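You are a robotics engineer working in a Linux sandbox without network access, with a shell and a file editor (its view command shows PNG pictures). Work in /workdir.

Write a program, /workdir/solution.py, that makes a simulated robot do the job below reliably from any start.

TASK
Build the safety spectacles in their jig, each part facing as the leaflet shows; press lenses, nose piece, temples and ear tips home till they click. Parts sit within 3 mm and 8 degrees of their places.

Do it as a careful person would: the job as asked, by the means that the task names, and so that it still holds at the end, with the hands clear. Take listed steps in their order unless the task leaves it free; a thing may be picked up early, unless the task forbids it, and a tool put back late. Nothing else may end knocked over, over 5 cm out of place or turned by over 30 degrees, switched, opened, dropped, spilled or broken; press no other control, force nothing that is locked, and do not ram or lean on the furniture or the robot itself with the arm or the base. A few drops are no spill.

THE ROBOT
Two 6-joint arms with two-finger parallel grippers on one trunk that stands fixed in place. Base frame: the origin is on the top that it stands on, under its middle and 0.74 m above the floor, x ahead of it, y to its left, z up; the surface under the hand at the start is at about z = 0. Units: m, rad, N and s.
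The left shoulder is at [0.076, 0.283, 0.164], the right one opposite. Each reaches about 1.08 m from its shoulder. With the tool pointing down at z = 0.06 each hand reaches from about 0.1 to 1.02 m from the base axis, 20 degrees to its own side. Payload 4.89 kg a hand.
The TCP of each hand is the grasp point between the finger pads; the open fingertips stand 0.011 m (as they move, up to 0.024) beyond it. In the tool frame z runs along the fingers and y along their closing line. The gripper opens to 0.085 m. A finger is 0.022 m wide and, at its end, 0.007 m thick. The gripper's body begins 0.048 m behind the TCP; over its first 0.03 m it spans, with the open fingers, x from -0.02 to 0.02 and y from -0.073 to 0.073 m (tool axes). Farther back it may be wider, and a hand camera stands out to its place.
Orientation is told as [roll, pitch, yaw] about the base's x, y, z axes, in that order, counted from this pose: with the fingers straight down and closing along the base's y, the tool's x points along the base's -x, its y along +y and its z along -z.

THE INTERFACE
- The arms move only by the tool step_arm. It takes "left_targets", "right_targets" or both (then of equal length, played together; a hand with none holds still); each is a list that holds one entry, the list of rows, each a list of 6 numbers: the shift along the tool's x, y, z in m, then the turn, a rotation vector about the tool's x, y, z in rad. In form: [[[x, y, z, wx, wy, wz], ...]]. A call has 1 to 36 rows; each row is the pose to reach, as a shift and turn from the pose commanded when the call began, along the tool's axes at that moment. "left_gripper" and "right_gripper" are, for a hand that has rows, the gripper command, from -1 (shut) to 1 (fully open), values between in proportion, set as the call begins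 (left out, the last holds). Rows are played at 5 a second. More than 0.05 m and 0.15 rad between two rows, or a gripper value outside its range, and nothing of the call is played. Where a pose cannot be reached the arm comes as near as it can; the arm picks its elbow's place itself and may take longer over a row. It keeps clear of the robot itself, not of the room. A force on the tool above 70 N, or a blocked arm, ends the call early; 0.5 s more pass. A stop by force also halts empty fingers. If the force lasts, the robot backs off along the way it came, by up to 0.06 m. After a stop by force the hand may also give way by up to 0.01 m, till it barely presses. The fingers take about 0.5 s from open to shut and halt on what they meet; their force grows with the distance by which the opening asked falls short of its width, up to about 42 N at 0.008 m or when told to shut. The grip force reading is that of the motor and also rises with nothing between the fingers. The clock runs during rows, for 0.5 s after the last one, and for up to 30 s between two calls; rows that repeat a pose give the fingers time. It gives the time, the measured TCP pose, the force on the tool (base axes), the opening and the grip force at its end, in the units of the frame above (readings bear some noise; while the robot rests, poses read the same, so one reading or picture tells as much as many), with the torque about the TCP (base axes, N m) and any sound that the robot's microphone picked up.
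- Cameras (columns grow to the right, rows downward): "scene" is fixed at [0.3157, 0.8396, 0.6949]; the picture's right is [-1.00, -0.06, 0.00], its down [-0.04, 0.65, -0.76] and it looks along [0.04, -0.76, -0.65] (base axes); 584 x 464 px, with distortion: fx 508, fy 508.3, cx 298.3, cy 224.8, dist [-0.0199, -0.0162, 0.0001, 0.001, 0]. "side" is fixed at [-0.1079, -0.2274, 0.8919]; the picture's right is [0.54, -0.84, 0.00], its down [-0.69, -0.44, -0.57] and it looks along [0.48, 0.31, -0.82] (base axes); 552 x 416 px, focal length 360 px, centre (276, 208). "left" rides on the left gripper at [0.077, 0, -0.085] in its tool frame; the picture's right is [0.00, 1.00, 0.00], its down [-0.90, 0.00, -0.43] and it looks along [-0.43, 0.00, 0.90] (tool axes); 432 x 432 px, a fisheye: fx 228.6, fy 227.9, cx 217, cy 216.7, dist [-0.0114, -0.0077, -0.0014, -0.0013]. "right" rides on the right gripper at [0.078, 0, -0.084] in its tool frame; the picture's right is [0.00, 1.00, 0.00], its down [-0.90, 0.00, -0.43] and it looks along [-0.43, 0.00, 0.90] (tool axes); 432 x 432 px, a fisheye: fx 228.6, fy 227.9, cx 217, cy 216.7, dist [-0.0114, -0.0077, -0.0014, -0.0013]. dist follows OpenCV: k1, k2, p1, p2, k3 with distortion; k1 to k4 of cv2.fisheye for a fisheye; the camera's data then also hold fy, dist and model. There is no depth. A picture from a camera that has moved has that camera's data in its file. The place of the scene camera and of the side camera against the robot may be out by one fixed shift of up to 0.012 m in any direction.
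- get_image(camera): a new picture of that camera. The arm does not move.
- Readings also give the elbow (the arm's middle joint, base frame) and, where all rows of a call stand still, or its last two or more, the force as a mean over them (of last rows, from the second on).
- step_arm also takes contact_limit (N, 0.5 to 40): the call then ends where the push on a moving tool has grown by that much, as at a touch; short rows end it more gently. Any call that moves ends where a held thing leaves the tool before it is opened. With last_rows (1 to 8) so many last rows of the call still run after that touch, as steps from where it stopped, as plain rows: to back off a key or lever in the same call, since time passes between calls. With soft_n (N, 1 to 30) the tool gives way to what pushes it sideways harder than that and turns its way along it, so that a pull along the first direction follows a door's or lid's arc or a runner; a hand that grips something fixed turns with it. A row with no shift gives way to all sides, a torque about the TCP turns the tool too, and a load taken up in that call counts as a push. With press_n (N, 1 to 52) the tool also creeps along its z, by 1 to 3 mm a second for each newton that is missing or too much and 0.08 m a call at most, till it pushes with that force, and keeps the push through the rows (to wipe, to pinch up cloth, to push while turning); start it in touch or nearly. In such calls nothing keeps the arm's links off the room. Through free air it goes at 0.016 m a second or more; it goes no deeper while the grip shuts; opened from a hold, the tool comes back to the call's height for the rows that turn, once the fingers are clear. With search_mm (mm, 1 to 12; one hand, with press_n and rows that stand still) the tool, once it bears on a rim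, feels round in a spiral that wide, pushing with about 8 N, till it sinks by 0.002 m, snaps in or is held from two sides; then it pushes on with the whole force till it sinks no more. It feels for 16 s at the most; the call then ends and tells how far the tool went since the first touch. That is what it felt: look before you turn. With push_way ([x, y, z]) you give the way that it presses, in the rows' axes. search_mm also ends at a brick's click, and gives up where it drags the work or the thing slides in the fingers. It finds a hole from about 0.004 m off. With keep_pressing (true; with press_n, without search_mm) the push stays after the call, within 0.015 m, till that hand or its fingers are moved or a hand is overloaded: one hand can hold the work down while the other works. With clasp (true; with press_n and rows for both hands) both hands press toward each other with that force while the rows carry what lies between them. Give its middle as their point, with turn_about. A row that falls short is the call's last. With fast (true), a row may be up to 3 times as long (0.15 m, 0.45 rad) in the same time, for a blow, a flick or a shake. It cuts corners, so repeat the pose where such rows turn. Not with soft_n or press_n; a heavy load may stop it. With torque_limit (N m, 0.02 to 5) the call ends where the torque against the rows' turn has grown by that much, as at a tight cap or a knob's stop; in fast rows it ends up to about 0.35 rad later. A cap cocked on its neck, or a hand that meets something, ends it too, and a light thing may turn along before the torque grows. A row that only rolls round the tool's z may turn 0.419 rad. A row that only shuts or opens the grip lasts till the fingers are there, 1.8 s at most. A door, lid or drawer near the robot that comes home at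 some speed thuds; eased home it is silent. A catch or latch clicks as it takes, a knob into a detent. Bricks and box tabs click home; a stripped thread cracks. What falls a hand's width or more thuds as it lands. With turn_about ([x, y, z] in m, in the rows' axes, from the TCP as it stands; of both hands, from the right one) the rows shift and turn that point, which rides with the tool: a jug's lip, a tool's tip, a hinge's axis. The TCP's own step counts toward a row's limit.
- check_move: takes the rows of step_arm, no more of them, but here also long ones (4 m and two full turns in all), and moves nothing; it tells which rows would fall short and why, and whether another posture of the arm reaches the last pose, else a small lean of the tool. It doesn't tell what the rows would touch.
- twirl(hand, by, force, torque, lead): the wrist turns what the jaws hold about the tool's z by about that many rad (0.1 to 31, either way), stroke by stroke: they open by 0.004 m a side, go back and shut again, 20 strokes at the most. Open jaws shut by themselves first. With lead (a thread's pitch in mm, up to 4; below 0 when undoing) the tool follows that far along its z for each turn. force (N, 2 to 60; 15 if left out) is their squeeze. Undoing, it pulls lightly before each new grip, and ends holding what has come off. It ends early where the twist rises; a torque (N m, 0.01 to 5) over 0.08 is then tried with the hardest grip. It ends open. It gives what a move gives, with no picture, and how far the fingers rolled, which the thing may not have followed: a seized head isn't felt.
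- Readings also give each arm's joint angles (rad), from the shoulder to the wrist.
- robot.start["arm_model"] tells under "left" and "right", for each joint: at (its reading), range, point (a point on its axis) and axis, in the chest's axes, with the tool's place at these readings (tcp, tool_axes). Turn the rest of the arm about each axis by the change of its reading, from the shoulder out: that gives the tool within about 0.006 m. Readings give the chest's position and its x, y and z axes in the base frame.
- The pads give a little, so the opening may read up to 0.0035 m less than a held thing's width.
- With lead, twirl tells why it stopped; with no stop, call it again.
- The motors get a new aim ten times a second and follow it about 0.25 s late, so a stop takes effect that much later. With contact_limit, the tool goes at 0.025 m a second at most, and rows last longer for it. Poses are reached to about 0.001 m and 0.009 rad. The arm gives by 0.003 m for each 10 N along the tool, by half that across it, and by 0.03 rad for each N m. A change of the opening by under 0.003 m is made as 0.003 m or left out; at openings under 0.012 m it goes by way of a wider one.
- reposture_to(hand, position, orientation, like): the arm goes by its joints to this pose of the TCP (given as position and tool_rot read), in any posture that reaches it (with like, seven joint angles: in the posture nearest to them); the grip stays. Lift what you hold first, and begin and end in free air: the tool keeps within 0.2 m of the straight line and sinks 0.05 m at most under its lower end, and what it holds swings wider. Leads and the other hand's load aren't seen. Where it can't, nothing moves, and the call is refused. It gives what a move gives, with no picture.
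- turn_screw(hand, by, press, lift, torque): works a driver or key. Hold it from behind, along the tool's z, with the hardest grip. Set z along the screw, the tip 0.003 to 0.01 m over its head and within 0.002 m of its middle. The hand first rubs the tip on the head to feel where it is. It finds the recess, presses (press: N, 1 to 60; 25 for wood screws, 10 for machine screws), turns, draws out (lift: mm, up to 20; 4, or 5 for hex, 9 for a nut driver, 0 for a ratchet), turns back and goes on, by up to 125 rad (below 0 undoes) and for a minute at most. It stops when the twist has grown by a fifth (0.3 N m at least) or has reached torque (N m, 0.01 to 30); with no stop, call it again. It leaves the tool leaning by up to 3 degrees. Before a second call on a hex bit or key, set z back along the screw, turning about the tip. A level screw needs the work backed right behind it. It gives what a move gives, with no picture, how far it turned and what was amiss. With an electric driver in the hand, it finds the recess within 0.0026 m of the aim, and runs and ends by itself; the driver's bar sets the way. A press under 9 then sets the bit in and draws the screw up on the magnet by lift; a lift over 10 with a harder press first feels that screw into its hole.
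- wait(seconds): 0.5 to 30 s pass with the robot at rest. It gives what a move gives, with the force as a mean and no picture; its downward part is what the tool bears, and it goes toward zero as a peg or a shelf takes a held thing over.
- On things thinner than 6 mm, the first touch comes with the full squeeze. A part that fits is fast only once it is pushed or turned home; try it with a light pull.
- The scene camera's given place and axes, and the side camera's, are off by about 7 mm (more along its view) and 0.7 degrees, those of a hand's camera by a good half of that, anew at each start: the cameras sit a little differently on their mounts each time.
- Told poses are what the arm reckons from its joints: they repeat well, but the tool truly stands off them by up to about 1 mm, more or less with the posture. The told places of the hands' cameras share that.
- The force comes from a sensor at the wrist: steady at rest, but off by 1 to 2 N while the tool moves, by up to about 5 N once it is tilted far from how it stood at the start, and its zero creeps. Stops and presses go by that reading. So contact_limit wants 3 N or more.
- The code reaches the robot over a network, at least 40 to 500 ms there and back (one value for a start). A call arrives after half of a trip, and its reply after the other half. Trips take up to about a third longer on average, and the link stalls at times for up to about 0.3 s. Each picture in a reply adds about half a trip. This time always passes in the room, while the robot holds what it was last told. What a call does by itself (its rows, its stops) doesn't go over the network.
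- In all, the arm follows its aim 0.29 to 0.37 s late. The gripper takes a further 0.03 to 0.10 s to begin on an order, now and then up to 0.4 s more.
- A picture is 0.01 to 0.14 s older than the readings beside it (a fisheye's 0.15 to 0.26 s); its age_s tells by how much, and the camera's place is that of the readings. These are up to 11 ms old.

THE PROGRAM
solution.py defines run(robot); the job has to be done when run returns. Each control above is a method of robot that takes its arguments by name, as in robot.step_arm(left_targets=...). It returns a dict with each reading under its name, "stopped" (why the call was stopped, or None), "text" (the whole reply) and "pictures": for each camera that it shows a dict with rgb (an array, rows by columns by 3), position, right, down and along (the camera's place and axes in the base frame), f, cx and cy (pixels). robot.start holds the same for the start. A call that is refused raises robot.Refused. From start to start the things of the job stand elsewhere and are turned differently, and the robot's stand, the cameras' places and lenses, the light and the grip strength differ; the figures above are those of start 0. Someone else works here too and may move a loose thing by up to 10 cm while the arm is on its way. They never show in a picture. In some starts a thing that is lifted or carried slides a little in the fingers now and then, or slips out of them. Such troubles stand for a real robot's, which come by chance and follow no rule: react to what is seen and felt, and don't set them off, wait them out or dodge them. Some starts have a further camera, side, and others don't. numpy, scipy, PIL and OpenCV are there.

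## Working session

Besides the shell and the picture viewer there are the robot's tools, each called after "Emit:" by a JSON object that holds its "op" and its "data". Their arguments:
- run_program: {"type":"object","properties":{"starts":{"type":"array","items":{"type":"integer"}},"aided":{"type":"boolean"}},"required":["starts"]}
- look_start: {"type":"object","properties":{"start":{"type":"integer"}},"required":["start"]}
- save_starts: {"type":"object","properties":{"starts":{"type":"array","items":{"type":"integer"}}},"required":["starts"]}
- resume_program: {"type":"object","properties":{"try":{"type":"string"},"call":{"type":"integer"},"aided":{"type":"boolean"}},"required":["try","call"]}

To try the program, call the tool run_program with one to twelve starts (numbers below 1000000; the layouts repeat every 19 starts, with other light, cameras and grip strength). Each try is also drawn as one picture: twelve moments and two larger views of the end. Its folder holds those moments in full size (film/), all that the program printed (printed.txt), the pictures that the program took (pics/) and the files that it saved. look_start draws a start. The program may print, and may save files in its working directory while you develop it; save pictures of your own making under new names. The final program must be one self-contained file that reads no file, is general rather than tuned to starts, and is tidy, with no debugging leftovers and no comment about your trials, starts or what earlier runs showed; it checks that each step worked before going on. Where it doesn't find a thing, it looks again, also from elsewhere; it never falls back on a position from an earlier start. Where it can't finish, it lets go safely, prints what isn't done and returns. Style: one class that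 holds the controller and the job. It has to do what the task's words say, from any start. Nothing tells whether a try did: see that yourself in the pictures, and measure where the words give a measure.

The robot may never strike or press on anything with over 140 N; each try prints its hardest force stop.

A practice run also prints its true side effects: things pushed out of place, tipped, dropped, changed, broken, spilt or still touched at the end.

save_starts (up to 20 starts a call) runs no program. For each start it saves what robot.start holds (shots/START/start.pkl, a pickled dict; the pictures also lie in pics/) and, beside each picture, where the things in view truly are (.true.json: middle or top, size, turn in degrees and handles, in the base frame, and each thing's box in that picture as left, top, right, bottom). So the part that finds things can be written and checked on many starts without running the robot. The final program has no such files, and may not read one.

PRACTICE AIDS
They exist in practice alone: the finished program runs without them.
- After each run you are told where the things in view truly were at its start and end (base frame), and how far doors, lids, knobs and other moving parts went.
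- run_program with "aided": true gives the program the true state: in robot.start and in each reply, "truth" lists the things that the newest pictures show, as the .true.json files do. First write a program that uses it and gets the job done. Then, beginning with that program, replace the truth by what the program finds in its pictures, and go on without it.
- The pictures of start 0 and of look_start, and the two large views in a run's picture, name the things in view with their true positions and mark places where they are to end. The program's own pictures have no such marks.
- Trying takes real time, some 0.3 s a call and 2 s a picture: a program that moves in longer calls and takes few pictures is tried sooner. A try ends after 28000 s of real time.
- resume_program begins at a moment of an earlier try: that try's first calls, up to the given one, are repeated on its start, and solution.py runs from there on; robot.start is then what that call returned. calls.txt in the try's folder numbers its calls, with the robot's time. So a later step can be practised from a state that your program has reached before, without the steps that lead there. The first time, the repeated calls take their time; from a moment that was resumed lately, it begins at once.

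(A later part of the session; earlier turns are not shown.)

```bash
cd /workdir; cat src/00_head.py src/10_geometry.py src/15_shapes.py; cat dev/wrap.py
```

```text
"""Builds the safety spectacles in their jig."""
import functools
import itertools
import re
from types import SimpleNamespace

import cv2
import numpy as np
from numpy.linalg import norm
from scipy import ndimage
from scipy.spatial import ConvexHull
from scipy.spatial.distance import cdist
from scipy.spatial.transform import Rotation

MM = 0.001


# ---------------------------------------------------------------- poses

def pose(place=(0.0, 0.0, 0.0), axes=None):
    """A 4 x 4 pose from a place and a rotation matrix."""
    T = np.eye(4)
    T[:3, 3] = place
    if axes is not None:
        T[:3, :3] = axes
    return T


def shift(x=0.0, y=0.0, z=0.0):
    return pose((x, y, z))


def turn(axis, degrees):
    return pose(axes=Rotation.from_euler(axis, degrees, degrees=True).as_matrix())


def twist(step):
    """The pose of a shift and a rotation vector, given as six numbers."""
    return pose(step[:3], cv2.Rodrigues(np.array(step[3:], float))[0])


def untwist(T):
    return np.concatenate([T[:3, 3], Rotation.from_matrix(T[:3, :3]).as_rotvec()])


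def nudge(T, step):
    """T shifted, and turned about its own origin, along the outer axes."""
    return pose(T[:3, 3] + step[:3], twist(step)[:3, :3] @ T[:3, :3])


def between(A, B):
    """The six numbers that nudge A onto B."""
    return untwist(pose(B[:3, 3] - A[:3, 3], B[:3, :3] @ A[:3, :3].T))


def inverse(T):
    return pose(-T[:3, :3].T @ T[:3, 3], T[:3, :3].T)


def apply(T, points):
    return np.asarray(points) @ T[:3, :3].T + T[:3, 3]


def gap(A, B):
    """Distance in m and angle in degrees between two poses."""
    step = between(A, B)
    return norm(step[:3]), np.degrees(norm(step[3:]))


def tilt(T):
    """Degrees between a pose's z axis and the vertical."""
    return np.degrees(np.arccos(np.clip(T[2, 2], -1, 1)))


def heading(T):
    return np.degrees(np.arctan2(T[1, 0], T[0, 0]))


# ---------------------------------------------------------------- the things, as convex pieces
# All share the frame's axes: x along the frame, y toward its brow, z up. Sizes are given in mm.

def block(x0, x1, y0, y1, z0, z1):
    return np.array(list(itertools.product((x0, x1), (y0, y1), (z0, z1)))) * MM


def oval(half_x, half_y, z, fullness):
    angle = (np.arange(32) + 0.5) * np.pi / 16
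    x, y = (np.sign(v) * np.abs(v) ** 0.8 for v in (np.cos(angle), np.sin(angle)))
    radius = (np.abs(x) ** fullness + np.abs(y) ** fullness) ** (-1 / fullness)
    return np.column_stack([half_x * radius * x, half_y * radius * y, np.full(32, z)]) * MM


def section(half_x, y0, y1, z0, z1, bevel=0.0):
    """A cut through a rod, from its edge at (y0, z0) to that at (y1, z1)."""
    corners = ((bevel, 0), (0, 0.15), (0, 0.85), (bevel, 1)) if bevel else ((0, 0), (0, 1))
    return MM * np.array([(side * (half_x - cut), y0 + (y1 - y0) * at, z0 + (z1 - z0) * at)
                          for side in (-1, 1) for cut, at in corners])


def rod(*sections):
    return [np.concatenate(pair) for pair in zip(sections, sections[1:])]


def frame_shape():
    pieces = [block(-8.5, 8.5, 2.8, 15.2, 0, 5.6)]
    rim = np.stack([oval(27.8, 20.55, 0, 3.47), oval(27.8, 20.55, 5.0, 3.47),
                    oval(23.0, 15.55, 1.5, 3.65), oval(23.0, 15.55, 0, 3.65)], axis=1)
    for side in (-1, 1):
        pieces += [np.concatenate([rim[k], rim[k - 1]]) + [side * 0.033, 0, 0] for k in range(32)]
        pieces += [block(side * 61.5, side * 71.5, 1, 17, 0, 7.5), block(side * 58, side * 63, 1, 14.2, 0, 5)]
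    return pieces


def nose_wing(side):
    return np.concatenate([block(side * 2.4, side * 6.2, -5, -5, 0.2, 9.6),
                           block(side * 6.3, side * 9.5, -21.7, -21.7, 0.3, 10.0)])


SHIELD_WING = ((-7.6, 0), (-30.7, 0), (-28.7, 15.7), (-19.5, 30.3), (-10.1, 34.7), (-7.6, 34.0))
SHAPES = {
    "frame": frame_shape(),
    "lens": [np.concatenate([oval(24.1, 16.7, 0, 3.7), oval(24.35, 16.9, 7.4, 3.7)])],
    "nose piece": [block(-5.9, 5.9, -5, 5, 0, 9.6), block(-1.9, 1.9, -2.9, 2.9, -4.9, 0),
                   nose_wing(-1), nose_wing(1)],
    "temple": rod(section(2.3, -5.5, 5.5, 0, 0), section(2.2, -5.4, 5.5, 30, 30),
                  section(1.85, -0.5, 5.5, 88, 88), section(1.85, -0.4, 5.5, 115, 115)),
    "side shield": [block(-4.55, 4.55, -7.7, 7.7, 0, 24),
                    MM * np.array([(x, y, z) for x in (-1.15, 1.15) for y, z in SHIELD_WING])],
    "ear tip": rod(section(4.5, -6, 6, 0, 0, 1.5), section(4.5, -6, 6, 15, 15, 1.5),
                   section(4.1, -7.2, 2.6, 22.9, 25.9, 1.5), section(4.1, -13.9, -6.5, 33.7, 38.7, 1.5),
                   section(3.3, -18.7, -12.8, 42, 43, 1.5)),
    "holder": [block(-85, 85, -70, 70, 0, 12)] + [
        piece for y in (-34, 38) for piece in (block(-66, -54, y - 9, y + 9, 12, 30),
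                                               block(-2, 2, y - 5, y + 5, 12, 30))],
    "lens rest": [block(-85, 85, -70, 70, 0, 12), block(-61, -29, 16, 46, 12, 21),
                  block(29, 61, 16, 46, 12, 21)],
    "jig": [block(-99, 99, -44, 44, 0, 8), block(-81, 81, -32, 32, 8, 26), block(-79, 79, -26, 26, 26, 31)],
}
SHAPES["leaflet"] = [block(-210, 210, 0, 40, 0, 298)]
SOCKETS = {kind: [shift(x, y, 0.012) for y in (-0.034, 0.038)] for kind, x in (("temple", -0.06), ("ear tip", 0.06))}
PATIENCE = 14
JIG_HEIGHT = 0.026
TABLE = ((-0.02, -0.58), (0.66, 0.66))
COLOURS = {"frame": "blue", "lens": "amber", "nose piece": "orange", "temple": "striped",
           "side shield": "smoke", "ear tip": "orange", "holder": "solid", "lens rest": "solid"}
# How each part can rest, the way in which it is built in coming first.
ON_A_SIDE = [np.eye(4), turn("y", 90), turn("y", -90)]
RESTS = {"lens": [np.eye(4), turn("x", 180), turn("x", 90), turn("x", -90)],
         "nose piece": [turn("x", 15), turn("x", 180), turn("x", -90),
                        turn("y", 90) @ turn("z", -8), turn("y", -90) @ turn("z", 8)],
         "temple": ON_A_SIDE, "side shield": ON_A_SIDE, "ear tip": ON_A_SIDE}
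# Coarser stand-ins, for keeping clear of things.
BULK = dict(SHAPES, frame=[block(-61, 61, -20.5, 20.5, 0, 5.5), block(-71.5, -61.5, 1, 17, 0, 7.5),
                           block(61.5, 71.5, 1, 17, 0, 7.5)],
            lens=[block(-24.3, 24.3, -11, 11, 0, 7.5), block(-21.5, 21.5, -15, 15, 0, 7.5),
                  block(-16, 16, -16.9, 16.9, 0, 7.5)])
# Where the pads may grip: closing axis, spot, width, ideal depth of the spot behind the fingertips,
# and whether the part can be built in from that grip.
HOLDS = {"lens": [("y", (0, 0, 5.5), 33.8, 3, True), ("x", (0, 0, 5.5), 48.7, 3, True)],
         "nose piece": [("x", (0, 2.5, 7), 11.8, 2.5, True), ("y", (0, -8, 5), 26.7, 3, False)],
         "temple": [("x", (0, 2.5, 85), 3.8, 15, True), ("y", (0, 2.5, 100), 5.9, 3, True)],
         "side shield": [("x", (0, 0, 14), 9.1, 5, True), ("x", (0, -20, 13), 2.3, 5, True),
                         ("y", (0, -11, 16), 36.8, 3, False)],
         "ear tip": [("x", (0, 0, 12), 9, 5, True), ("y", (0, 0, 8), 12, 3, True)]}
# The leaflet's steps in their order: the part and its seat in the frame's axes.
STEPS = [(kind, shift(side * x * MM, y * MM, z * MM)) for kind, x, y, z in (
    ("lens", 33, 0, 1.5), ("nose piece", 0, 9, 5.6), ("temple", 66.5, 9, 7.5),
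    ("side shield", 66.5, 9, 7.5), ("ear tip", 66.5, 11.6, 108.6)) for side in ((-1, 1) if x else (0,))]
# The height above its seat at which a part meets the rim, and that at which it waits to be pressed.
RIM = {"lens": 0.004, "nose piece": 0.005, "temple": 0.0065, "side shield": 0.115, "ear tip": 0.014}
CATCH = {"lens": 0.001, "nose piece": 0.001, "temple": 0.0012, "side shield": 0.0, "ear tip": 0.0102}
INSIDE = {"lens": 0.0033, "nose piece": 0.0044, "temple": 0.0037, "side shield": 0.106, "ear tip": 0.0126}
# Where to try for the mouth of a seat, in mm across and along the pads' closing line.
PECKS = ((0, 0), (1.4, 0), (-1.4, 0), (0, 1.2), (0, -1.2), (0, 0), (2.8, 0), (-2.8, 0),
         (1.4, 1.2), (-1.4, -1.2), (1.4, -1.2), (-1.4, 1.2), (4.2, 0), (-4.2, 0))
APPROACH = {"lens": 0.03, "nose piece": 0.035, "temple": 0.06, "side shield": 0.045, "ear tip": 0.05}
TALLEST = {"lens": 0.08, "nose piece": 0.08, "temple": 0.16, "side shield": 0.19, "ear tip": 0.2}
STANDING = ("lens", "nose piece", "side shield")
AKIN = {"amber": ("amber",), "orange": ("orange", "striped"), "striped": ("striped", "blue", "orange"),
        "smoke": ("smoke",)}


# ======== development wrapper: logging only
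import pickle, time, traceback
_NM={'safety lens':'lens','safety frame temple':'temple','safety frame front':'frame','temple holder':'holder'}
_F=open('notes.txt','w')
def _say(*a): print(*a,file=_F,flush=True)
class _Spy:
    rel=None; seen={}
    def __init__(s,robot): s.r=robot; s.start=robot.start; s.log=[]; s.truth=[]; s.n=0; s.b=None; s.Refused=robot.Refused; s.t=0; s.events=[]
    def __getattr__(s,name):
        def call(**kw):
            if name=='step_arm': kw=_meddle(s,kw)
            r=getattr(s.r,name)(**kw); s.n+=1; s.t=r.get('time',s.t)
            e=dict(n=s.n,call=name,kw=kw,read={k:v for k,v in r.items() if k not in('pictures','arm_model')})
            if name=='get_image':
                p=dict(r['pictures'][kw['camera']]); p['rgb']=cv2.imencode('.jpg',p['rgb'],[cv2.IMWRITE_JPEG_QUALITY,98,cv2.IMWRITE_JPEG_SAMPLING_FACTOR,cv2.IMWRITE_JPEG_SAMPLING_FACTOR_444])[1]; e['pic']=p; s.truth=r.get('truth') or []
                b=s.b; e['things']=[dict(vars(t)) for t in b.things]; e['mounts']=dict(b.mounts); e['clutter']=b.clutter; e['where']=[f.name for f in traceback.extract_stack()][-6:-1]
                e['held']=b.held and dict(kind=b.held.part.kind,tool=b.held.tool,hand=b.held.hand,width=b.held.width,index=[t is b.held.part for t in b.things].index(True))
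            elif name=='check_move':
                if 'every row' not in r['text']: _say('   ?',s.n,r['text'][:170])
            else:
                ex=[l[:140] for l in r['text'].split('\n') if not l.startswith(('left_','right_','chest','time','left joints','right joints')) and 'changed by as much' not in l and l!='heard: snap' and 'stops so far' not in l]
                if ex: _say('   !',s.n,ex)
                s.watch(r)
            s.log.append(e); return r
        return call
    def watch(s,r):
        b=s.b; tr=[x for x in r.get('truth') or [] if 'centre' in x]; mine=None
        if b.held:
            h=b.held.hand; T=pose(r[h+'_position'],Rotation.from_euler('xyz',r[h+'_tool_rot']).as_matrix())@DOWN
            P=T@inverse(b.held.tool); m=centre(b.held.part.kind,P)
            c=[x for x in tr if _NM.get(x['name'],x['name'])==b.held.part.kind]
            if c:
                mine=min(c,key=lambda x:norm(x['centre']-m)); rel=apply(inverse(T),mine['centre'])*1000
                if s.rel is not None and norm(rel-s.rel)>2: _say('   SLID',s.n,b.held.part.kind,np.round(rel-s.rel,1).tolist(),'y%d t%d'%((heading(P)-mine['yaw']+180)%360-180,tilt(P)-mine['tilt']),'w %.1f'%(r[h+'_width']*1000)); s.rel=rel; s.events.append('slid%d'%s.n)
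                if s.rel is None: s.rel=rel
        else: s.rel=None
        now={}
        for x in tr: now.setdefault(x['name'],[]).append(x['centre'])
            old=s.seen.get(k)
            if old and len(old)==len(v) and not(b.held and _NM.get(k,k)==b.held.part.kind):
                for c in v:
                    d=min(norm(np.subtract(c,o)) for o in old)
                    if d>0.0035: _say('   MOVED',s.n,k,'by %d to'%(d*1000),np.round(np.array(c)*1000).astype(int).tolist()); s.events.append('moved%d'%s.n)
        s.seen=now
def _meddle(spy,kw): return kw
def _err(spy,t):
    c=[x for x in spy.truth if _NM.get(x['name'],x['name'])==t.kind]
    if not c or t.kind not in HOLDS: return ''
    m=centre(t.kind,t.pose)-t.pose[:3,2]*(.003 if t.kind=='temple' else 0); x=min(c,key=lambda x:norm(x['centre']-m))
    return 'err %s y%d t%d'%(np.round((m-x['centre'])*1000,1).tolist(),round((heading(t.pose)-x['yaw']+180)%360-180),round(tilt(t.pose)-x['tilt']))
def _note(self,tag,a=None,part=None,**more):
    spy=self.robot; o=' '.join('%s %.1f'%(k,v if k=='push' else v*1000) for k,v in more.items())
    if tag=='plan': o='%s %s lean %d/%d w %.1f open %.0f cost %.1f score %.2f %s %s'%(part.kind,a.hand,180-tilt(part.pose@a.tool),180-tilt(a.end@a.tool),a.width*1000,a.opening*1000,a.cost,part.score,'' if a.building else 'VIA TABLE',_err(spy,part))
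    elif tag=='trouble': o='#### '+str(a)
    elif a is not None: o='sup %.2f n %d moved %s %s'%(a.support,a.count,np.round(between(part.pose,a.pose)*1000,1).tolist(),_err(spy,SimpleNamespace(kind=part.kind,pose=a.pose)))
    _say(' ' if tag!='plan' else '',spy.n,tag,o,'snap' if tag=='press' and self.snapped else '')
SpectacleBuilder.note=_note
_stock=SpectacleBuilder.take_stock
def _take(self,views):
    _stock(self,views); spy=self.robot; keep=spy.truth; spy.truth=[x for e in [e for e in spy.log if 'pic' in e][-8:] for x in e['read'].get('truth') or []][::-1]
    _say(spy.n,'stock',' | '.join('%s %.2f %s'%(t.kind[:4],t.score,_err(spy,t)[4:] or np.round(t.pose[:2,3]*1000).tolist()) for t in self.things if t.seat is None and t.kind in HOLDS),'clutter',len(self.clutter)); spy.truth=keep
SpectacleBuilder.take_stock=_take
PATIENCE=3
def run(robot):
    spy=_Spy(robot); t0=time.time(); c0=time.process_time()
    try:
        spy.b=SpectacleBuilder(spy); spy.b.build()
    except Exception: print(traceback.format_exc()[-700:])
    pickle.dump(spy.log,open('log.pkl','wb'))
    print('END built %d calls %d sim %d real %d cpu %d'%(sum(t.seat is not None for t in spy.b.things),spy.n,spy.t,time.time()-t0,time.process_time()-c0),' '.join(spy.events[:12]))
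```

```bash
cd /workdir; cat src/30_vision.py
```

```text
# ---------------------------------------------------------------- pictures

def ramp(value, zero, one):
    return np.clip((value - zero) / (one - zero), 0, 1).astype(np.float32)


def colour_maps(rgb):
    """How well each pixel fits each colour of the job, with the green mat as the reference."""
    red, green, blue = np.log(cv2.GaussianBlur(rgb, (0, 0), 0.5) + 4).transpose(2, 0, 1)
    mat = (green - red > 0.4) & (green - blue > 0.05) & (green > 3.5)
    level = np.median(green)
    if mat.sum() > 2000:
        level = np.median(green[mat])
        red = red - np.clip(np.median((red - green)[mat]) + 0.68, -0.08, 0.08)
        blue = blue - np.clip(np.median((blue - green)[mat]) + 0.18, -0.08, 0.08)
    redder = red - green - 0.45 * (green - blue)
    maps = {"blue": ramp(blue - np.maximum(red, green), 0.12, 0.32),
            "orange": ramp(red - green, 0.15, 0.38) * ramp(redder, -0.15, 0.0),
            "amber": ramp(green - blue, 0.4, 0.8) * ramp(red - green, -0.15, 0.0) * ramp(redder, 0.1, -0.05),
            "solid": ramp(green - (red + blue) / 2, 0.33, 0.2)}
    maps["deep amber"] = maps["amber"] * ramp(green - blue, 0.6, 1.6)
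    maps["striped"] = np.minimum(maps["blue"] + maps["orange"], 1)
    greener = green - (red + blue) / 2
    usual = np.clip(cv2.medianBlur(np.clip(400 * greener, 0, 255).astype(np.uint8), 61) / 400, 0.24, 0.42)
    darker = cv2.medianBlur(np.clip(40 * green, 0, 255).astype(np.uint8), 61) / 40 - green
    grey = (ramp(greener / usual - 0.35 * np.clip(darker, 0, 0.8), 0.78, 0.55)
            * (1 - maps["blue"]) * ramp(red - blue, 0.3, 0.15))
    maps["slate"] = grey * ramp(blue - red, -0.06, 0.02) * ramp(green - level, 0.5, 0.3)
    maps["dusky"] = grey * np.maximum(ramp(darker, 0.08, 0.3), ramp(blue - red, 0.13, 0.22))
    return maps


def pixels(view, points):
    """Where points, given in a hand camera's own axes, show in its fisheye picture."""
    radius = np.hypot(points[..., 0], points[..., 1]) + 1e-12
    angle = np.arctan2(radius, points[..., 2])
    a2, k = np.minimum(angle * angle, 1.7), view.dist
    bent = angle * (1 + a2 * (k[0] + a2 * (k[1] + a2 * (k[2] + a2 * k[3]))))
    return points[..., :2] * (bent / radius)[..., None] * view.focal + view.centre


def sample(image, uv):
    """The image's values at the pixels uv; zero outside it."""
    flat = uv.reshape(-1, 2).astype(np.float32)
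    grid = np.concatenate([flat, np.zeros((256 - len(flat) % 256, 2), np.float32)])
    values = cv2.remap(image, grid.reshape(-1, 256, 2), None, cv2.INTER_LINEAR)
    return values.reshape(len(grid), -1)[:len(flat)].reshape(uv.shape[:-1] + image.shape[2:])


def outline(view, shape, T, spacing=2.0):
    """Points on the outline of a shape whose pose in the camera's axes is T.

    Gives for each point the two corners it lies between, its share of the way, and the outward
    direction in the picture.
    """
    corners = apply(T, np.concatenate(shape))
    sight = corners.mean(0) / norm(corners.mean(0))
    right = np.cross([0.0, 1.0, 0.0], sight)
    right /= norm(right)
    depth = np.maximum(corners @ sight, 0.35 * norm(corners, axis=1))
    fine = 2.0
    flat = corners @ np.array([right, np.cross(sight, right)]).T / depth[:, None]
    flat = ((flat - flat.min(0)) * view.focal[0] * fine + 8).astype(np.float32)
    filled = np.zeros(flat.max(0).astype(int)[::-1] + 9, np.uint8)
    first, second, count = [], [], 0
    for piece in shape:
        hull = cv2.convexHull(flat[count:count + len(piece)], returnPoints=False)[:, 0] + count
        cv2.fillConvexPoly(filled, (flat[hull] * 16).astype(np.int32), 1, shift=4)
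        first.append(hull)
        second.append(np.roll(hull, -1))
        count += len(piece)
    first, second = np.concatenate(first), np.concatenate(second)
    sides = flat[second] - flat[first]
    lengths = norm(sides, axis=1) + 1e-9
    ends = np.cumsum(lengths)
    at = np.arange(0.5 * spacing * fine, ends[-1] - 1e-3, spacing * fine)
    side = np.searchsorted(ends, at)
    share = (1 - (ends[side] - at) / lengths[side])[:, None]
    first, second = first[side], second[side]
    outward = sides[side][:, ::-1] * [1, -1] / lengths[side, None]
    beyond = np.rint(flat[first] + share * sides[side] + 1.5 * fine * outward).astype(int)
    free = filled[beyond[:, 1], beyond[:, 0]] == 0
    first, second, share = first[free], second[free], share[free]
    way = corners[second] - corners[first]
    points = corners[first] + share * way
    tangent = pixels(view, points + 1e-3 * way) - pixels(view, points)
    return first, second, share, tangent[:, ::-1] * [1, -1] / (norm(tangent, axis=1)[:, None] + 1e-15)


def find_edges(view, likeness, uv, outward, reach):
    """How far along outward from uv a coloured area ends, in pixels, and how clearly (0 to 1)."""
    steps = np.arange(-reach - 3, reach + 3.01, 0.5)
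    line = uv[:, None] + steps[None, :, None] * outward[:, None]
    total = np.cumsum(sample(likeness, line), axis=1)
    middle = np.arange(6, len(steps) - 6)
    drop = (total[:, middle - 1] - total[:, middle - 6] - total[:, middle + 5] + total[:, middle]) / 5
    best = np.argmax(drop * (1 - 0.4 * (steps[middle] / reach) ** 2), axis=1)
    offset, clear = steps[middle][best], drop[np.arange(len(uv)), best]
    near = np.arange(-2.25, 2.3, 0.5)
    for _ in range(2):
        line = uv[:, None] + (offset[:, None] + near)[..., None] * outward[:, None]
        colour = sample(view.rgb, line)
        inner, outer = colour[:, :2].mean(1), colour[:, -2:].mean(1)
        contrast = ((inner - outer) ** 2).sum(1)
        cover = ((colour - outer[:, None]) * (inner - outer)[:, None]).sum(2) / (contrast[:, None] + 1e-6)
        offset = offset + np.clip(0.5 * cover[:, 1:-1].sum(1) - 2.0, -1, 1) * contrast / (contrast + 60)
    seen = sample(view.open, line).min(1) > 0.99
    return offset, np.clip(2.5 * clear - 0.4, 0, 1) * contrast / (contrast + 100) * seen, seen


def hidden(eye, points, boxes):
    """Which of the points have one of the boxes between them and the eye."""
    behind = np.zeros(len(points), bool)
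    if not boxes or not len(points):
        return behind
    poses, half, extent = packed(boxes)
    low, high = np.minimum(points.min(0), eye), np.maximum(points.max(0), eye)
    near = ((poses[:, :3, 3] + extent > low) & (poses[:, :3, 3] - extent < high)).all(1)
    way = (points - eye).T.astype(np.float32)
    short = 1 - 0.002 / norm(way, axis=0)
    for T, size in zip(poses[near], half[near]):
        start, pace = (eye - T[:3, 3]) @ T[:3, :3], 1 / (T[:3, :3].T.astype(np.float32) @ way + 1e-9)
        middle, span = -start.astype(np.float32)[:, None] * pace, size.astype(np.float32)[:, None] * np.abs(pace)
        enter, leave = (middle - span).max(0), (middle + span).min(0)
        behind |= (enter < leave) & (leave > 0) & (enter < short)
    return behind


def freedom(T, spread, about=None):
    """The ways in which the pose T may be off, a column each.

    The spread is three mm and three degrees, along and round the axes of the pose about.
    """
    about = pose(T[:3, 3]) if about is None else about
    axes = about[:3, :3]
    ways = np.block([[axes, np.cross(axes.T, T[:3, 3] - about[:3, 3]).T], [np.zeros((3, 3)), axes]])
    return ways * np.concatenate([np.array(spread[:3]) * MM, np.radians(spread[3:])])


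def edge_terms(view, camera, shape, colour, T, boxes, reach):
    """For each visible point of an outline: how it moves with the thing and with the camera,
    how far off the edge in the picture is, and how clear that edge is."""
    local = inverse(camera) @ T
    facing = local[:3, 2] @ local[:3, 3] / norm(local[:3, 3])
    if colour == "amber" and abs(facing) > 0.75:
        # Seen at a glancing angle, the wall of a lens is pale: only its nearer face shows.
        shape, colour = [np.split(shape[0], 2)[int(facing < 0)] * (0.983, 0.976, 1)], "deep amber"
    corners = np.concatenate(shape)
    first, second, share, outward = outline(view, shape, local)
    points = apply(local, corners[first] + share * (corners[second] - corners[first]))
    uv, placed = pixels(view, points), apply(camera, points)
    offset, weight, seen = find_edges(view, view.maps[colour], uv, outward, reach)
    seen &= ~hidden(camera[:3, 3], placed, boxes)
    slope = np.column_stack([((pixels(view, points + step) - uv) * outward).sum(1) / 1e-5
                             for step in 1e-5 * np.eye(3)])
    outer = slope @ camera[:3, :3].T
    return np.column_stack([outer, np.cross(placed - T[:3, 3], outer), -slope, -np.cross(points, slope),
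                            offset, weight])[seen]


def fit(shape, colour, T, views, ways, boxes=(), reaches=(6, 4, 2, 2), mount_spread=0.0):
    """Moves a shape in the given ways till its outline lies on the colour's edges in all views.

    With mount_spread, the camera's seat on the hand is found as well. The support is the share of
    the visible outline that has an edge under it, and count the number of its points.
    """
    start, moved = T, np.zeros(12)
    ways = np.block([[ways, np.zeros((6, 6))], [np.zeros((6, 6)), np.eye(6) * mount_spread]])
    for reach in reaches:
        mount = twist((ways @ moved)[6:])
        terms = np.concatenate([edge_terms(view, view.camera @ mount, shape, colour, T, boxes, reach)
                                for view in views])
        slopes, offset, clear = terms[:, :12] @ ways, terms[:, 12], terms[:, 13]
        step = np.zeros(12)
        for scale in (0.6, 0.4, 0.25, 0.25, 0.25):
            weight = clear / (1 + ((slopes @ step - offset) / (scale * reach)) ** 2)
            normal = slopes.T @ (slopes * weight[:, None]) + np.eye(12)
            step = np.linalg.solve(normal, slopes.T @ (weight * offset) - moved)
        moved = moved + step
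        T = nudge(start, (ways @ moved)[:6])
    support = (np.minimum(2 * clear, 1) * ramp(np.abs(slopes @ step - offset), 1.5, 0.5)).sum()
    return SimpleNamespace(pose=T, mount=twist((ways @ moved)[6:]), count=len(terms),
                           support=support / max(len(terms), 12))


def project(view, points):
    return pixels(view, apply(inverse(view.camera), points))


def sight_lines(view, uv):
    """The directions, in the camera's own axes, in which the pixels uv look."""
    flat = (uv - view.centre) / view.focal
    bent = norm(flat, axis=-1, keepdims=True) + 1e-12
    angle, k = bent, view.dist
    for _ in range(3):
        angle = bent / (1 + sum(k[n] * angle ** (2 * n + 2) for n in range(4)))
    return np.concatenate([flat / bent * np.sin(angle), np.cos(angle)], axis=-1)


def silhouette(view, shape, T):
    """The pixels that a shape covers."""
    image = np.zeros(view.open.shape, np.uint8)
    local = inverse(view.camera) @ T
    for piece in shape:
        points = apply(local, piece)
        if np.ptp(piece, axis=0).max() > 0.08:
            points = np.linspace(points[:, None], points[None], 9).reshape(-1, 3)
            points = points[points[:, 2] > 0.3 * norm(points, axis=1)]
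            if len(points) < 3:
                continue
        cv2.fillConvexPoly(image, cv2.convexHull(np.rint(pixels(view, points) * 16).astype(np.int32)), 1, shift=4)
    return image


def lattice(low, high, step):
    return np.stack(np.meshgrid(*(np.arange(a, b + 1e-9, step) for a, b in zip(low, high)), indexing="ij"), -1)


def votes(views, colour, points, boxes=(), radius=0.0005):
    """The mean fit of a colour within a radius of points, over the views that show them, and their number."""
    total = 0
    for view in views:
        width = 1 + int(np.ceil(2 * radius * view.focal[0] / view.camera[2, 3]))
        image = cv2.dilate(view.maps[colour] * view.open, np.ones((width, width), np.uint8))
        vote = sample(np.dstack([image * view.open, view.open]), project(view, points))
        total = total + (vote * ~hidden(view.camera[:3, 3], points, boxes)[:, None] if boxes else vote)
    return total[..., 0] / (total[..., 1] + 1e-6), total[..., 1]


def match_flat(views, colour, height, patches, yaws, taken=()):
    """The best place on the table for a pattern of (x0, x1, y0, y1 in mm, weight) patches."""
    step = 0.003
    points = lattice((*TABLE[0], height), (*TABLE[1], height), step)[:, :, 0]
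    share, count = votes(views, colour, points, radius=0)
    field = ((2 * share - 1) * np.minimum(count, 1)).astype(np.float32)
    for T, half in taken:
        field[(np.abs(apply(inverse(T), points))[..., :2] < half[:2] + 0.004).all(-1)] = -0.3
    size = np.ceil(max(np.hypot(*np.abs(patch[:4]).reshape(2, 2).max(1)) for patch in patches) * MM / step) * step
    around = lattice((-size, -size, 0), (size, size, 0), step)[:, :, 0]
    best = (-np.inf, None)
    for yaw in yaws:
        x, y = np.moveaxis(apply(turn("z", -yaw), around)[..., :2] / MM, -1, 0)
        pattern = np.zeros(x.shape, np.float32)
        for x0, x1, y0, y1, weight in patches:
            pattern[(x0 <= x) & (x <= x1) & (y0 <= y) & (y <= y1)] = weight
        score = cv2.filter2D(field, -1, pattern / np.abs(pattern).sum(), borderType=cv2.BORDER_CONSTANT)
        if score.max() > best[0]:
            best = score.max(), pose(points.reshape(-1, 3)[score.argmax()] * [1, 1, 0]) @ turn("z", yaw)
    return best


def make_view(picture, balls):
    """A picture with its camera's data; balls fill the robot as it stood."""
    left, _, right = np.linalg.svd(np.array([picture[axis] for axis in ("right", "down", "along")], float).T)
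    rgb = np.asarray(picture["rgb"], np.float32)
    return SimpleNamespace(
        rgb=rgb, maps=colour_maps(rgb), balls=balls, told=pose(picture["position"], left @ right),
        focal=np.array([picture["f"], picture["fy"]]), centre=np.array([picture["cx"], picture["cy"]]),
        dist=np.array(picture["dist"]))


def seat_view(view, mount):
    """Gives a view its true place and marks the pixels that the robot leaves open."""
    view.camera = view.told @ mount
    mask = np.zeros(view.rgb.shape[:2], np.uint8)
    cv2.circle(mask, tuple(np.rint(view.centre).astype(int)), int(1.02 * view.focal[0]), 1, -1)
    centres = apply(inverse(view.camera), view.balls[:, :3])
    distance, radius = norm(centres, axis=1), view.balls[:, 3]
    shown = (distance > radius + 0.02) & (centres[:, 2] > 0.2 * distance)
    sizes = 1.1 * view.focal[0] * np.arcsin(radius[shown] / distance[shown]) + 1.5
    for (u, v), size in zip(16 * pixels(view, centres[shown]), 16 * sizes):
        cv2.circle(mask, (int(u), int(v)), int(size), 0, -1, shift=4)
    view.open = mask.astype(np.float32)
    return view


def in_jig(T):
    """The frame's pose T, laid level at the jig's height."""
    return shift(T[0, 3], T[1, 3], JIG_HEIGHT) @ turn("z", heading(T))


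def find_frame(views):
    rims = [(-71, 71, -21, 21, 1), (-55, -11, -14, 14, -0.5), (11, 55, -14, 14, -0.5), (-7, 7, -21, 1, -0.5),
            (-72, -62, -21, 0, -0.5), (62, 72, -21, 0, -0.5)]
    return in_jig(match_flat(views, "blue", 0.03, [(-80, 80, -30, 30, -0.3)] + rims, range(-180, 180, 6))[1])


def find_leaflet(views):
    edge = [(-240, 240, -18, 30, -1), (-210, 210, 0, 30, 1)]
    return match_flat(views, "solid", 0.0, edge, range(-130, -49, 3))[1] @ turn("x", -27)


def find_plate(views, taken):
    return match_flat(views, "solid", 0.011, [(-100, 100, -85, 85, -2), (-85, 85, -70, 70, 1)],
                      range(0, 180, 4), taken)


def cover(view, things, margin):
    """The pixels that things cover, and those up to margin pixels from them."""
    image = np.zeros(view.open.shape, np.uint8)
    for thing in things:
        image |= silhouette(view, SHAPES[thing.kind], thing.pose)
    return cv2.dilate(image, np.ones((2 * margin + 1,) * 2, np.uint8))


def shade_view(view, plates):
    """Adds the colour of the smoked shields, which shows otherwise against plates than against the mat."""
    view.maps["smoke"] = np.where(cover(view, plates, 1), view.maps["dusky"], view.maps["slate"])


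def without(view, colour, explained, blanked):
    """A copy of a view in which explained things have lost a colour and blanked ones don't count."""
    copy = SimpleNamespace(**vars(view))
    copy.maps = view.maps | {colour: view.maps[colour] * (1 - cover(view, explained, 2))}
    copy.open = view.open * (1 - cover(view, blanked, 3))
    return copy


def within(points, boxes, margin):
    inside = np.zeros(len(points), bool)
    for T, half in boxes:
        inside |= (np.abs(apply(inverse(T), points)) < half + margin).all(1)
    return inside


def lumps(views, colour, low, high, step, boxes):
    """The groups of points in space that have a colour in the views and lie outside the boxes."""
    grid = lattice(low, np.add(high, step), step)
    points = grid.reshape(-1, 3)
    rough = votes(views, colour, grid[::3, ::3, ::3] + step, radius=2 * step)[0] > 0.3
    likely = np.flatnonzero(rough[np.ix_(*(np.arange(size) // 3 for size in grid.shape[:3]))])
    likely = likely[votes(views, colour, points[likely])[0] > 0.3]
    likely = likely[~within(points[likely], boxes, 0.002)]
    share, count = votes(views, colour, points[likely], boxes)
    filled = np.zeros(len(points), bool)
    filled[likely] = share * count > np.maximum(0.65 * count, min(1.4, 0.65 * len(views)))
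    labels = ndimage.label(filled.reshape(grid.shape[:3]), np.ones((3, 3, 3)))[0].ravel()
    sizes = np.bincount(labels, minlength=1)[1:]
    return [points[labels == label] for label in np.argsort(-sizes)[:80] + 1 if sizes[label - 1] * step ** 3 > 1.5e-7]


def patch(view, colour, lump, step, boxes):
    """The pixels of a colour that belong to a lump, and those near it in which it could be seen."""
    uv = np.rint(project(view, lump)).astype(int)
    uv = uv[((uv >= 0) & (uv < view.open.shape[::-1])).all(1)]
    near = np.zeros(view.open.shape, np.uint8)
    near[uv[:, 1], uv[:, 0]] = 1
    distance = norm(lump.mean(0) - view.camera[:3, 3])
    away = cv2.distanceTransform(1 - near, cv2.DIST_L2, 3) * distance / view.focal[0]
    shown = (away < 0.03) & (view.open > 0)
    lines = sight_lines(view, np.argwhere(shown)[:, ::-1]) @ view.camera[:3, :3].T
    stop = np.minimum(distance, (view.camera[2, 3] - np.percentile(lump[:, 2], 30)) / np.maximum(-lines[:, 2], 0.05))
    shown[shown] = ~hidden(view.camera[:3, 3], view.camera[:3, 3] + lines * stop[:, None], boxes)
    return view.maps[colour] * (away < 1.6 * step) * shown, shown


def grazing_planes(view, area, shown):
    """Planes through the camera that touch a patch of pixels from all sides, as (normal, offset)."""
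    uv = np.argwhere(area > 0.5)[:, ::-1]
    if len(uv) < 8:
        return np.zeros((0, 4))
    lines = sight_lines(view, uv) @ view.camera[:3, :3].T
    sight, *across = np.linalg.svd(lines.mean(0)[None])[2]
    sight = sight * np.sign(sight @ lines[0])
    angle = np.arange(20) * np.pi / 10
    sides = np.column_stack([np.cos(angle), np.sin(angle)]) @ across
    extent = lines @ sides.T / (lines @ sight)[:, None]
    normals = sides - (extent.max(0) + 0.3 / view.focal[0])[:, None] * sight
    u, v = uv[extent.argmax(0)].T
    normals = normals[cv2.erode(shown.astype(np.uint8), np.ones((5, 5), np.uint8))[v, u] > 0]
    return np.column_stack([normals, normals @ view.camera[:3, 3]])


def wedge_in(corners, planes, turns):
    """For each rotation, the place at which the corners touch the planes best, and the misfit."""
    normals = planes[:, :3]
    wanted = planes[:, 3] - np.concatenate([(normals @ some @ corners.T).max(2)
                                            for some in np.array_split(turns, len(turns) // 500 + 1)])
    solve = np.linalg.pinv(normals).T
    places = wanted @ solve
    for _ in range(3):
        places += np.clip(wanted - places @ normals.T, -0.0015, 0.0015) @ solve
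    return places, np.log1p(((wanted - places @ normals.T) / 0.0015) ** 2).mean(1)


def likely_poses(kind, planes):
    """Distinct poses in which a part fits between grazing planes: resting ones, then any."""
    corners = np.concatenate(SHAPES[kind])
    corners = corners[ConvexHull(corners).vertices]
    random = np.random.default_rng(0)
    resting = np.array([(turn("z", yaw) @ rest)[:3, :3] for rest in RESTS[kind] for yaw in range(0, 360, 5)])
    free = Rotation.random(3000, random_state=random).as_matrix()
    for spread in (0.1, 0.04):
        best = free[np.argsort(wedge_in(corners, planes, free)[1])[:150]]
        free = Rotation.from_rotvec(random.normal(0, spread, (1500, 3))).as_matrix() @ np.repeat(best, 10, 0)
    found = []
    for turns in (resting, free):
        places, misfit = wedge_in(corners, planes, turns)
        for _ in range(5):
            best = misfit.argmin()
            found.append(pose(places[best], turns[best]))
            misfit[np.einsum("nij,ij->n", turns, turns[best]) > 2.75] = np.inf
    return found


def overlap(shape, T, views, patches):
    """The share that a shape's pixels and a lump's pixels have in common."""
    both = either = 1e-6
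    for view, (area, shown) in zip(views, patches):
        covered = area[(silhouette(view, shape, T) > 0) & shown]
        scale = norm(T[:3, 3] - view.camera[:3, 3])
        both += scale * covered.sum()
        either += scale * (len(covered) + area.sum() - covered.sum())
    return both / either


def rest_angle(kind, T):
    """Degrees from the nearest of a part's resting poses, and that pose's index."""
    angles = np.degrees(np.arccos(np.clip([rest[2, :3] @ T[2, :3] for rest in RESTS[kind]], -1, 1)))
    return angles.min(), angles.argmin()


def centre(kind, T):
    corners = np.concatenate(SHAPES[kind])
    return apply(T, (corners.min(0) + corners.max(0)) / 2)


def distinct(kind, found):
    """Scored poses of a part, best first, without those that lie on a better one."""
    found = sorted(found, key=lambda one: -one[0])
    return [(score, T) for rank, (score, T) in enumerate(found)
            if all(norm(centre(kind, T) - centre(kind, better)) > 0.012 for _, better in found[:rank])]


def recognise(kind, lump, step, views, boxes, stands):
    """The pose of a part that explains a lump best, with a score from 0 to 1.

    Stands are poses in which a fixture could be holding it, each with a bonus to its score.
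    """
    shape, colour = SHAPES[kind], COLOURS[kind]
    patches = [patch(view, colour, lump, step, boxes) for view in views]
    planes = np.concatenate([grazing_planes(view, *one) for view, one in zip(views, patches)])
    if len(planes) < 16 or np.linalg.svd(planes[:, :3])[1][-1] < 0.3:
        return 0.0, None
    areas = np.array([area.sum() for area, _ in patches])
    best = [views[index] for index in np.argsort(-areas)[:8] if areas[index] > 8]

    def merit(T):
        sunk = ramp(-apply(T, np.concatenate(shape))[:, 2].min(), 0.003, 0.01)
        angle, rest = rest_angle(kind, T)
        return overlap(shape, T, views, patches) + (0.04 if rest else 0.08) * ramp(angle, 20, 5) - 0.3 * sunk

    guesses = [(T, (2, 2, 0.5, 0.5, 0.5, 1), bonus) for T, bonus in stands
               if norm(centre(kind, T) - lump.mean(0)) < 0.03]
    guesses += [(T, (3, 3, 3, 6, 6, 6), 0.0) for T in sorted(likely_poses(kind, planes), key=merit)[-4:]]
    results = []
    for T, spread, bonus in guesses:
        found = fit(shape, colour, T, best, freedom(T, spread, pose(centre(kind, T))), boxes, (4, 3, 2))
        results.append((0.6 * merit(found.pose) + 0.4 * found.support + bonus, found.pose))
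    return max(results, key=lambda result: result[0])


def find_sleeve(views, T, boxes):
    """A score and a pose for a shield on the temple at T, from the stretch in which the temple's blue is hidden."""
    heights = np.arange(0, 116) * MM
    axis = np.column_stack([0 * heights, np.interp(heights, (0.03, 0.088), (-0.001, 0.0025)), heights])
    share, count = votes(views, "blue", apply(T, axis), boxes)
    covered = np.where(count > 0.5, 1 - 2 * share, 0)
    scores = [covered[low + 2:low + 18].mean() - covered[low + 26:low + 36].mean() - 0.004 * low for low in range(80)]
    return max(scores) / 2, T @ shift(z=heights[np.argmax(scores)])


def warmth(views, T):
    """How much redder than blue the top of a plate at T is."""
    points = apply(T, lattice((-0.07, -0.06, 0.012), (0.07, 0.06, 0.012), 0.01).reshape(-1, 3))
    colours = np.concatenate([sample(view.rgb, project(view, points))[sample(view.open, project(view, points)) > 0.9]
                              for view in views])
    return np.median(np.log((colours[:, 0] + 4) / (colours[:, 2] + 4)))


def find_clutter(views):
    """Boxes round whatever is left standing on the mat in the views."""
    grid = lattice((*TABLE[0], 0.008), (*TABLE[1], 0.2), 0.012)
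    share, count = votes(views, "solid", grid, radius=0)
    filled = np.cumprod((share > 0.8) & (count > 1.5), axis=2).sum(2)
    boxes = []
    for i, j in itertools.product(range(0, filled.shape[0], 3), range(0, filled.shape[1], 3)):
        tile = filled[i:i + 3, j:j + 3]
        if (tile > 0).sum() > 1:
            cells = grid[i:i + 3, j:j + 3, 0][tile > 0]
            low, high = cells.min(0) - 0.008, cells.max(0) + (0.008, 0.008, 0.012 * tile.max())
            boxes.append((pose((low + high) / 2), (high - low) / 2))
    return boxes
```

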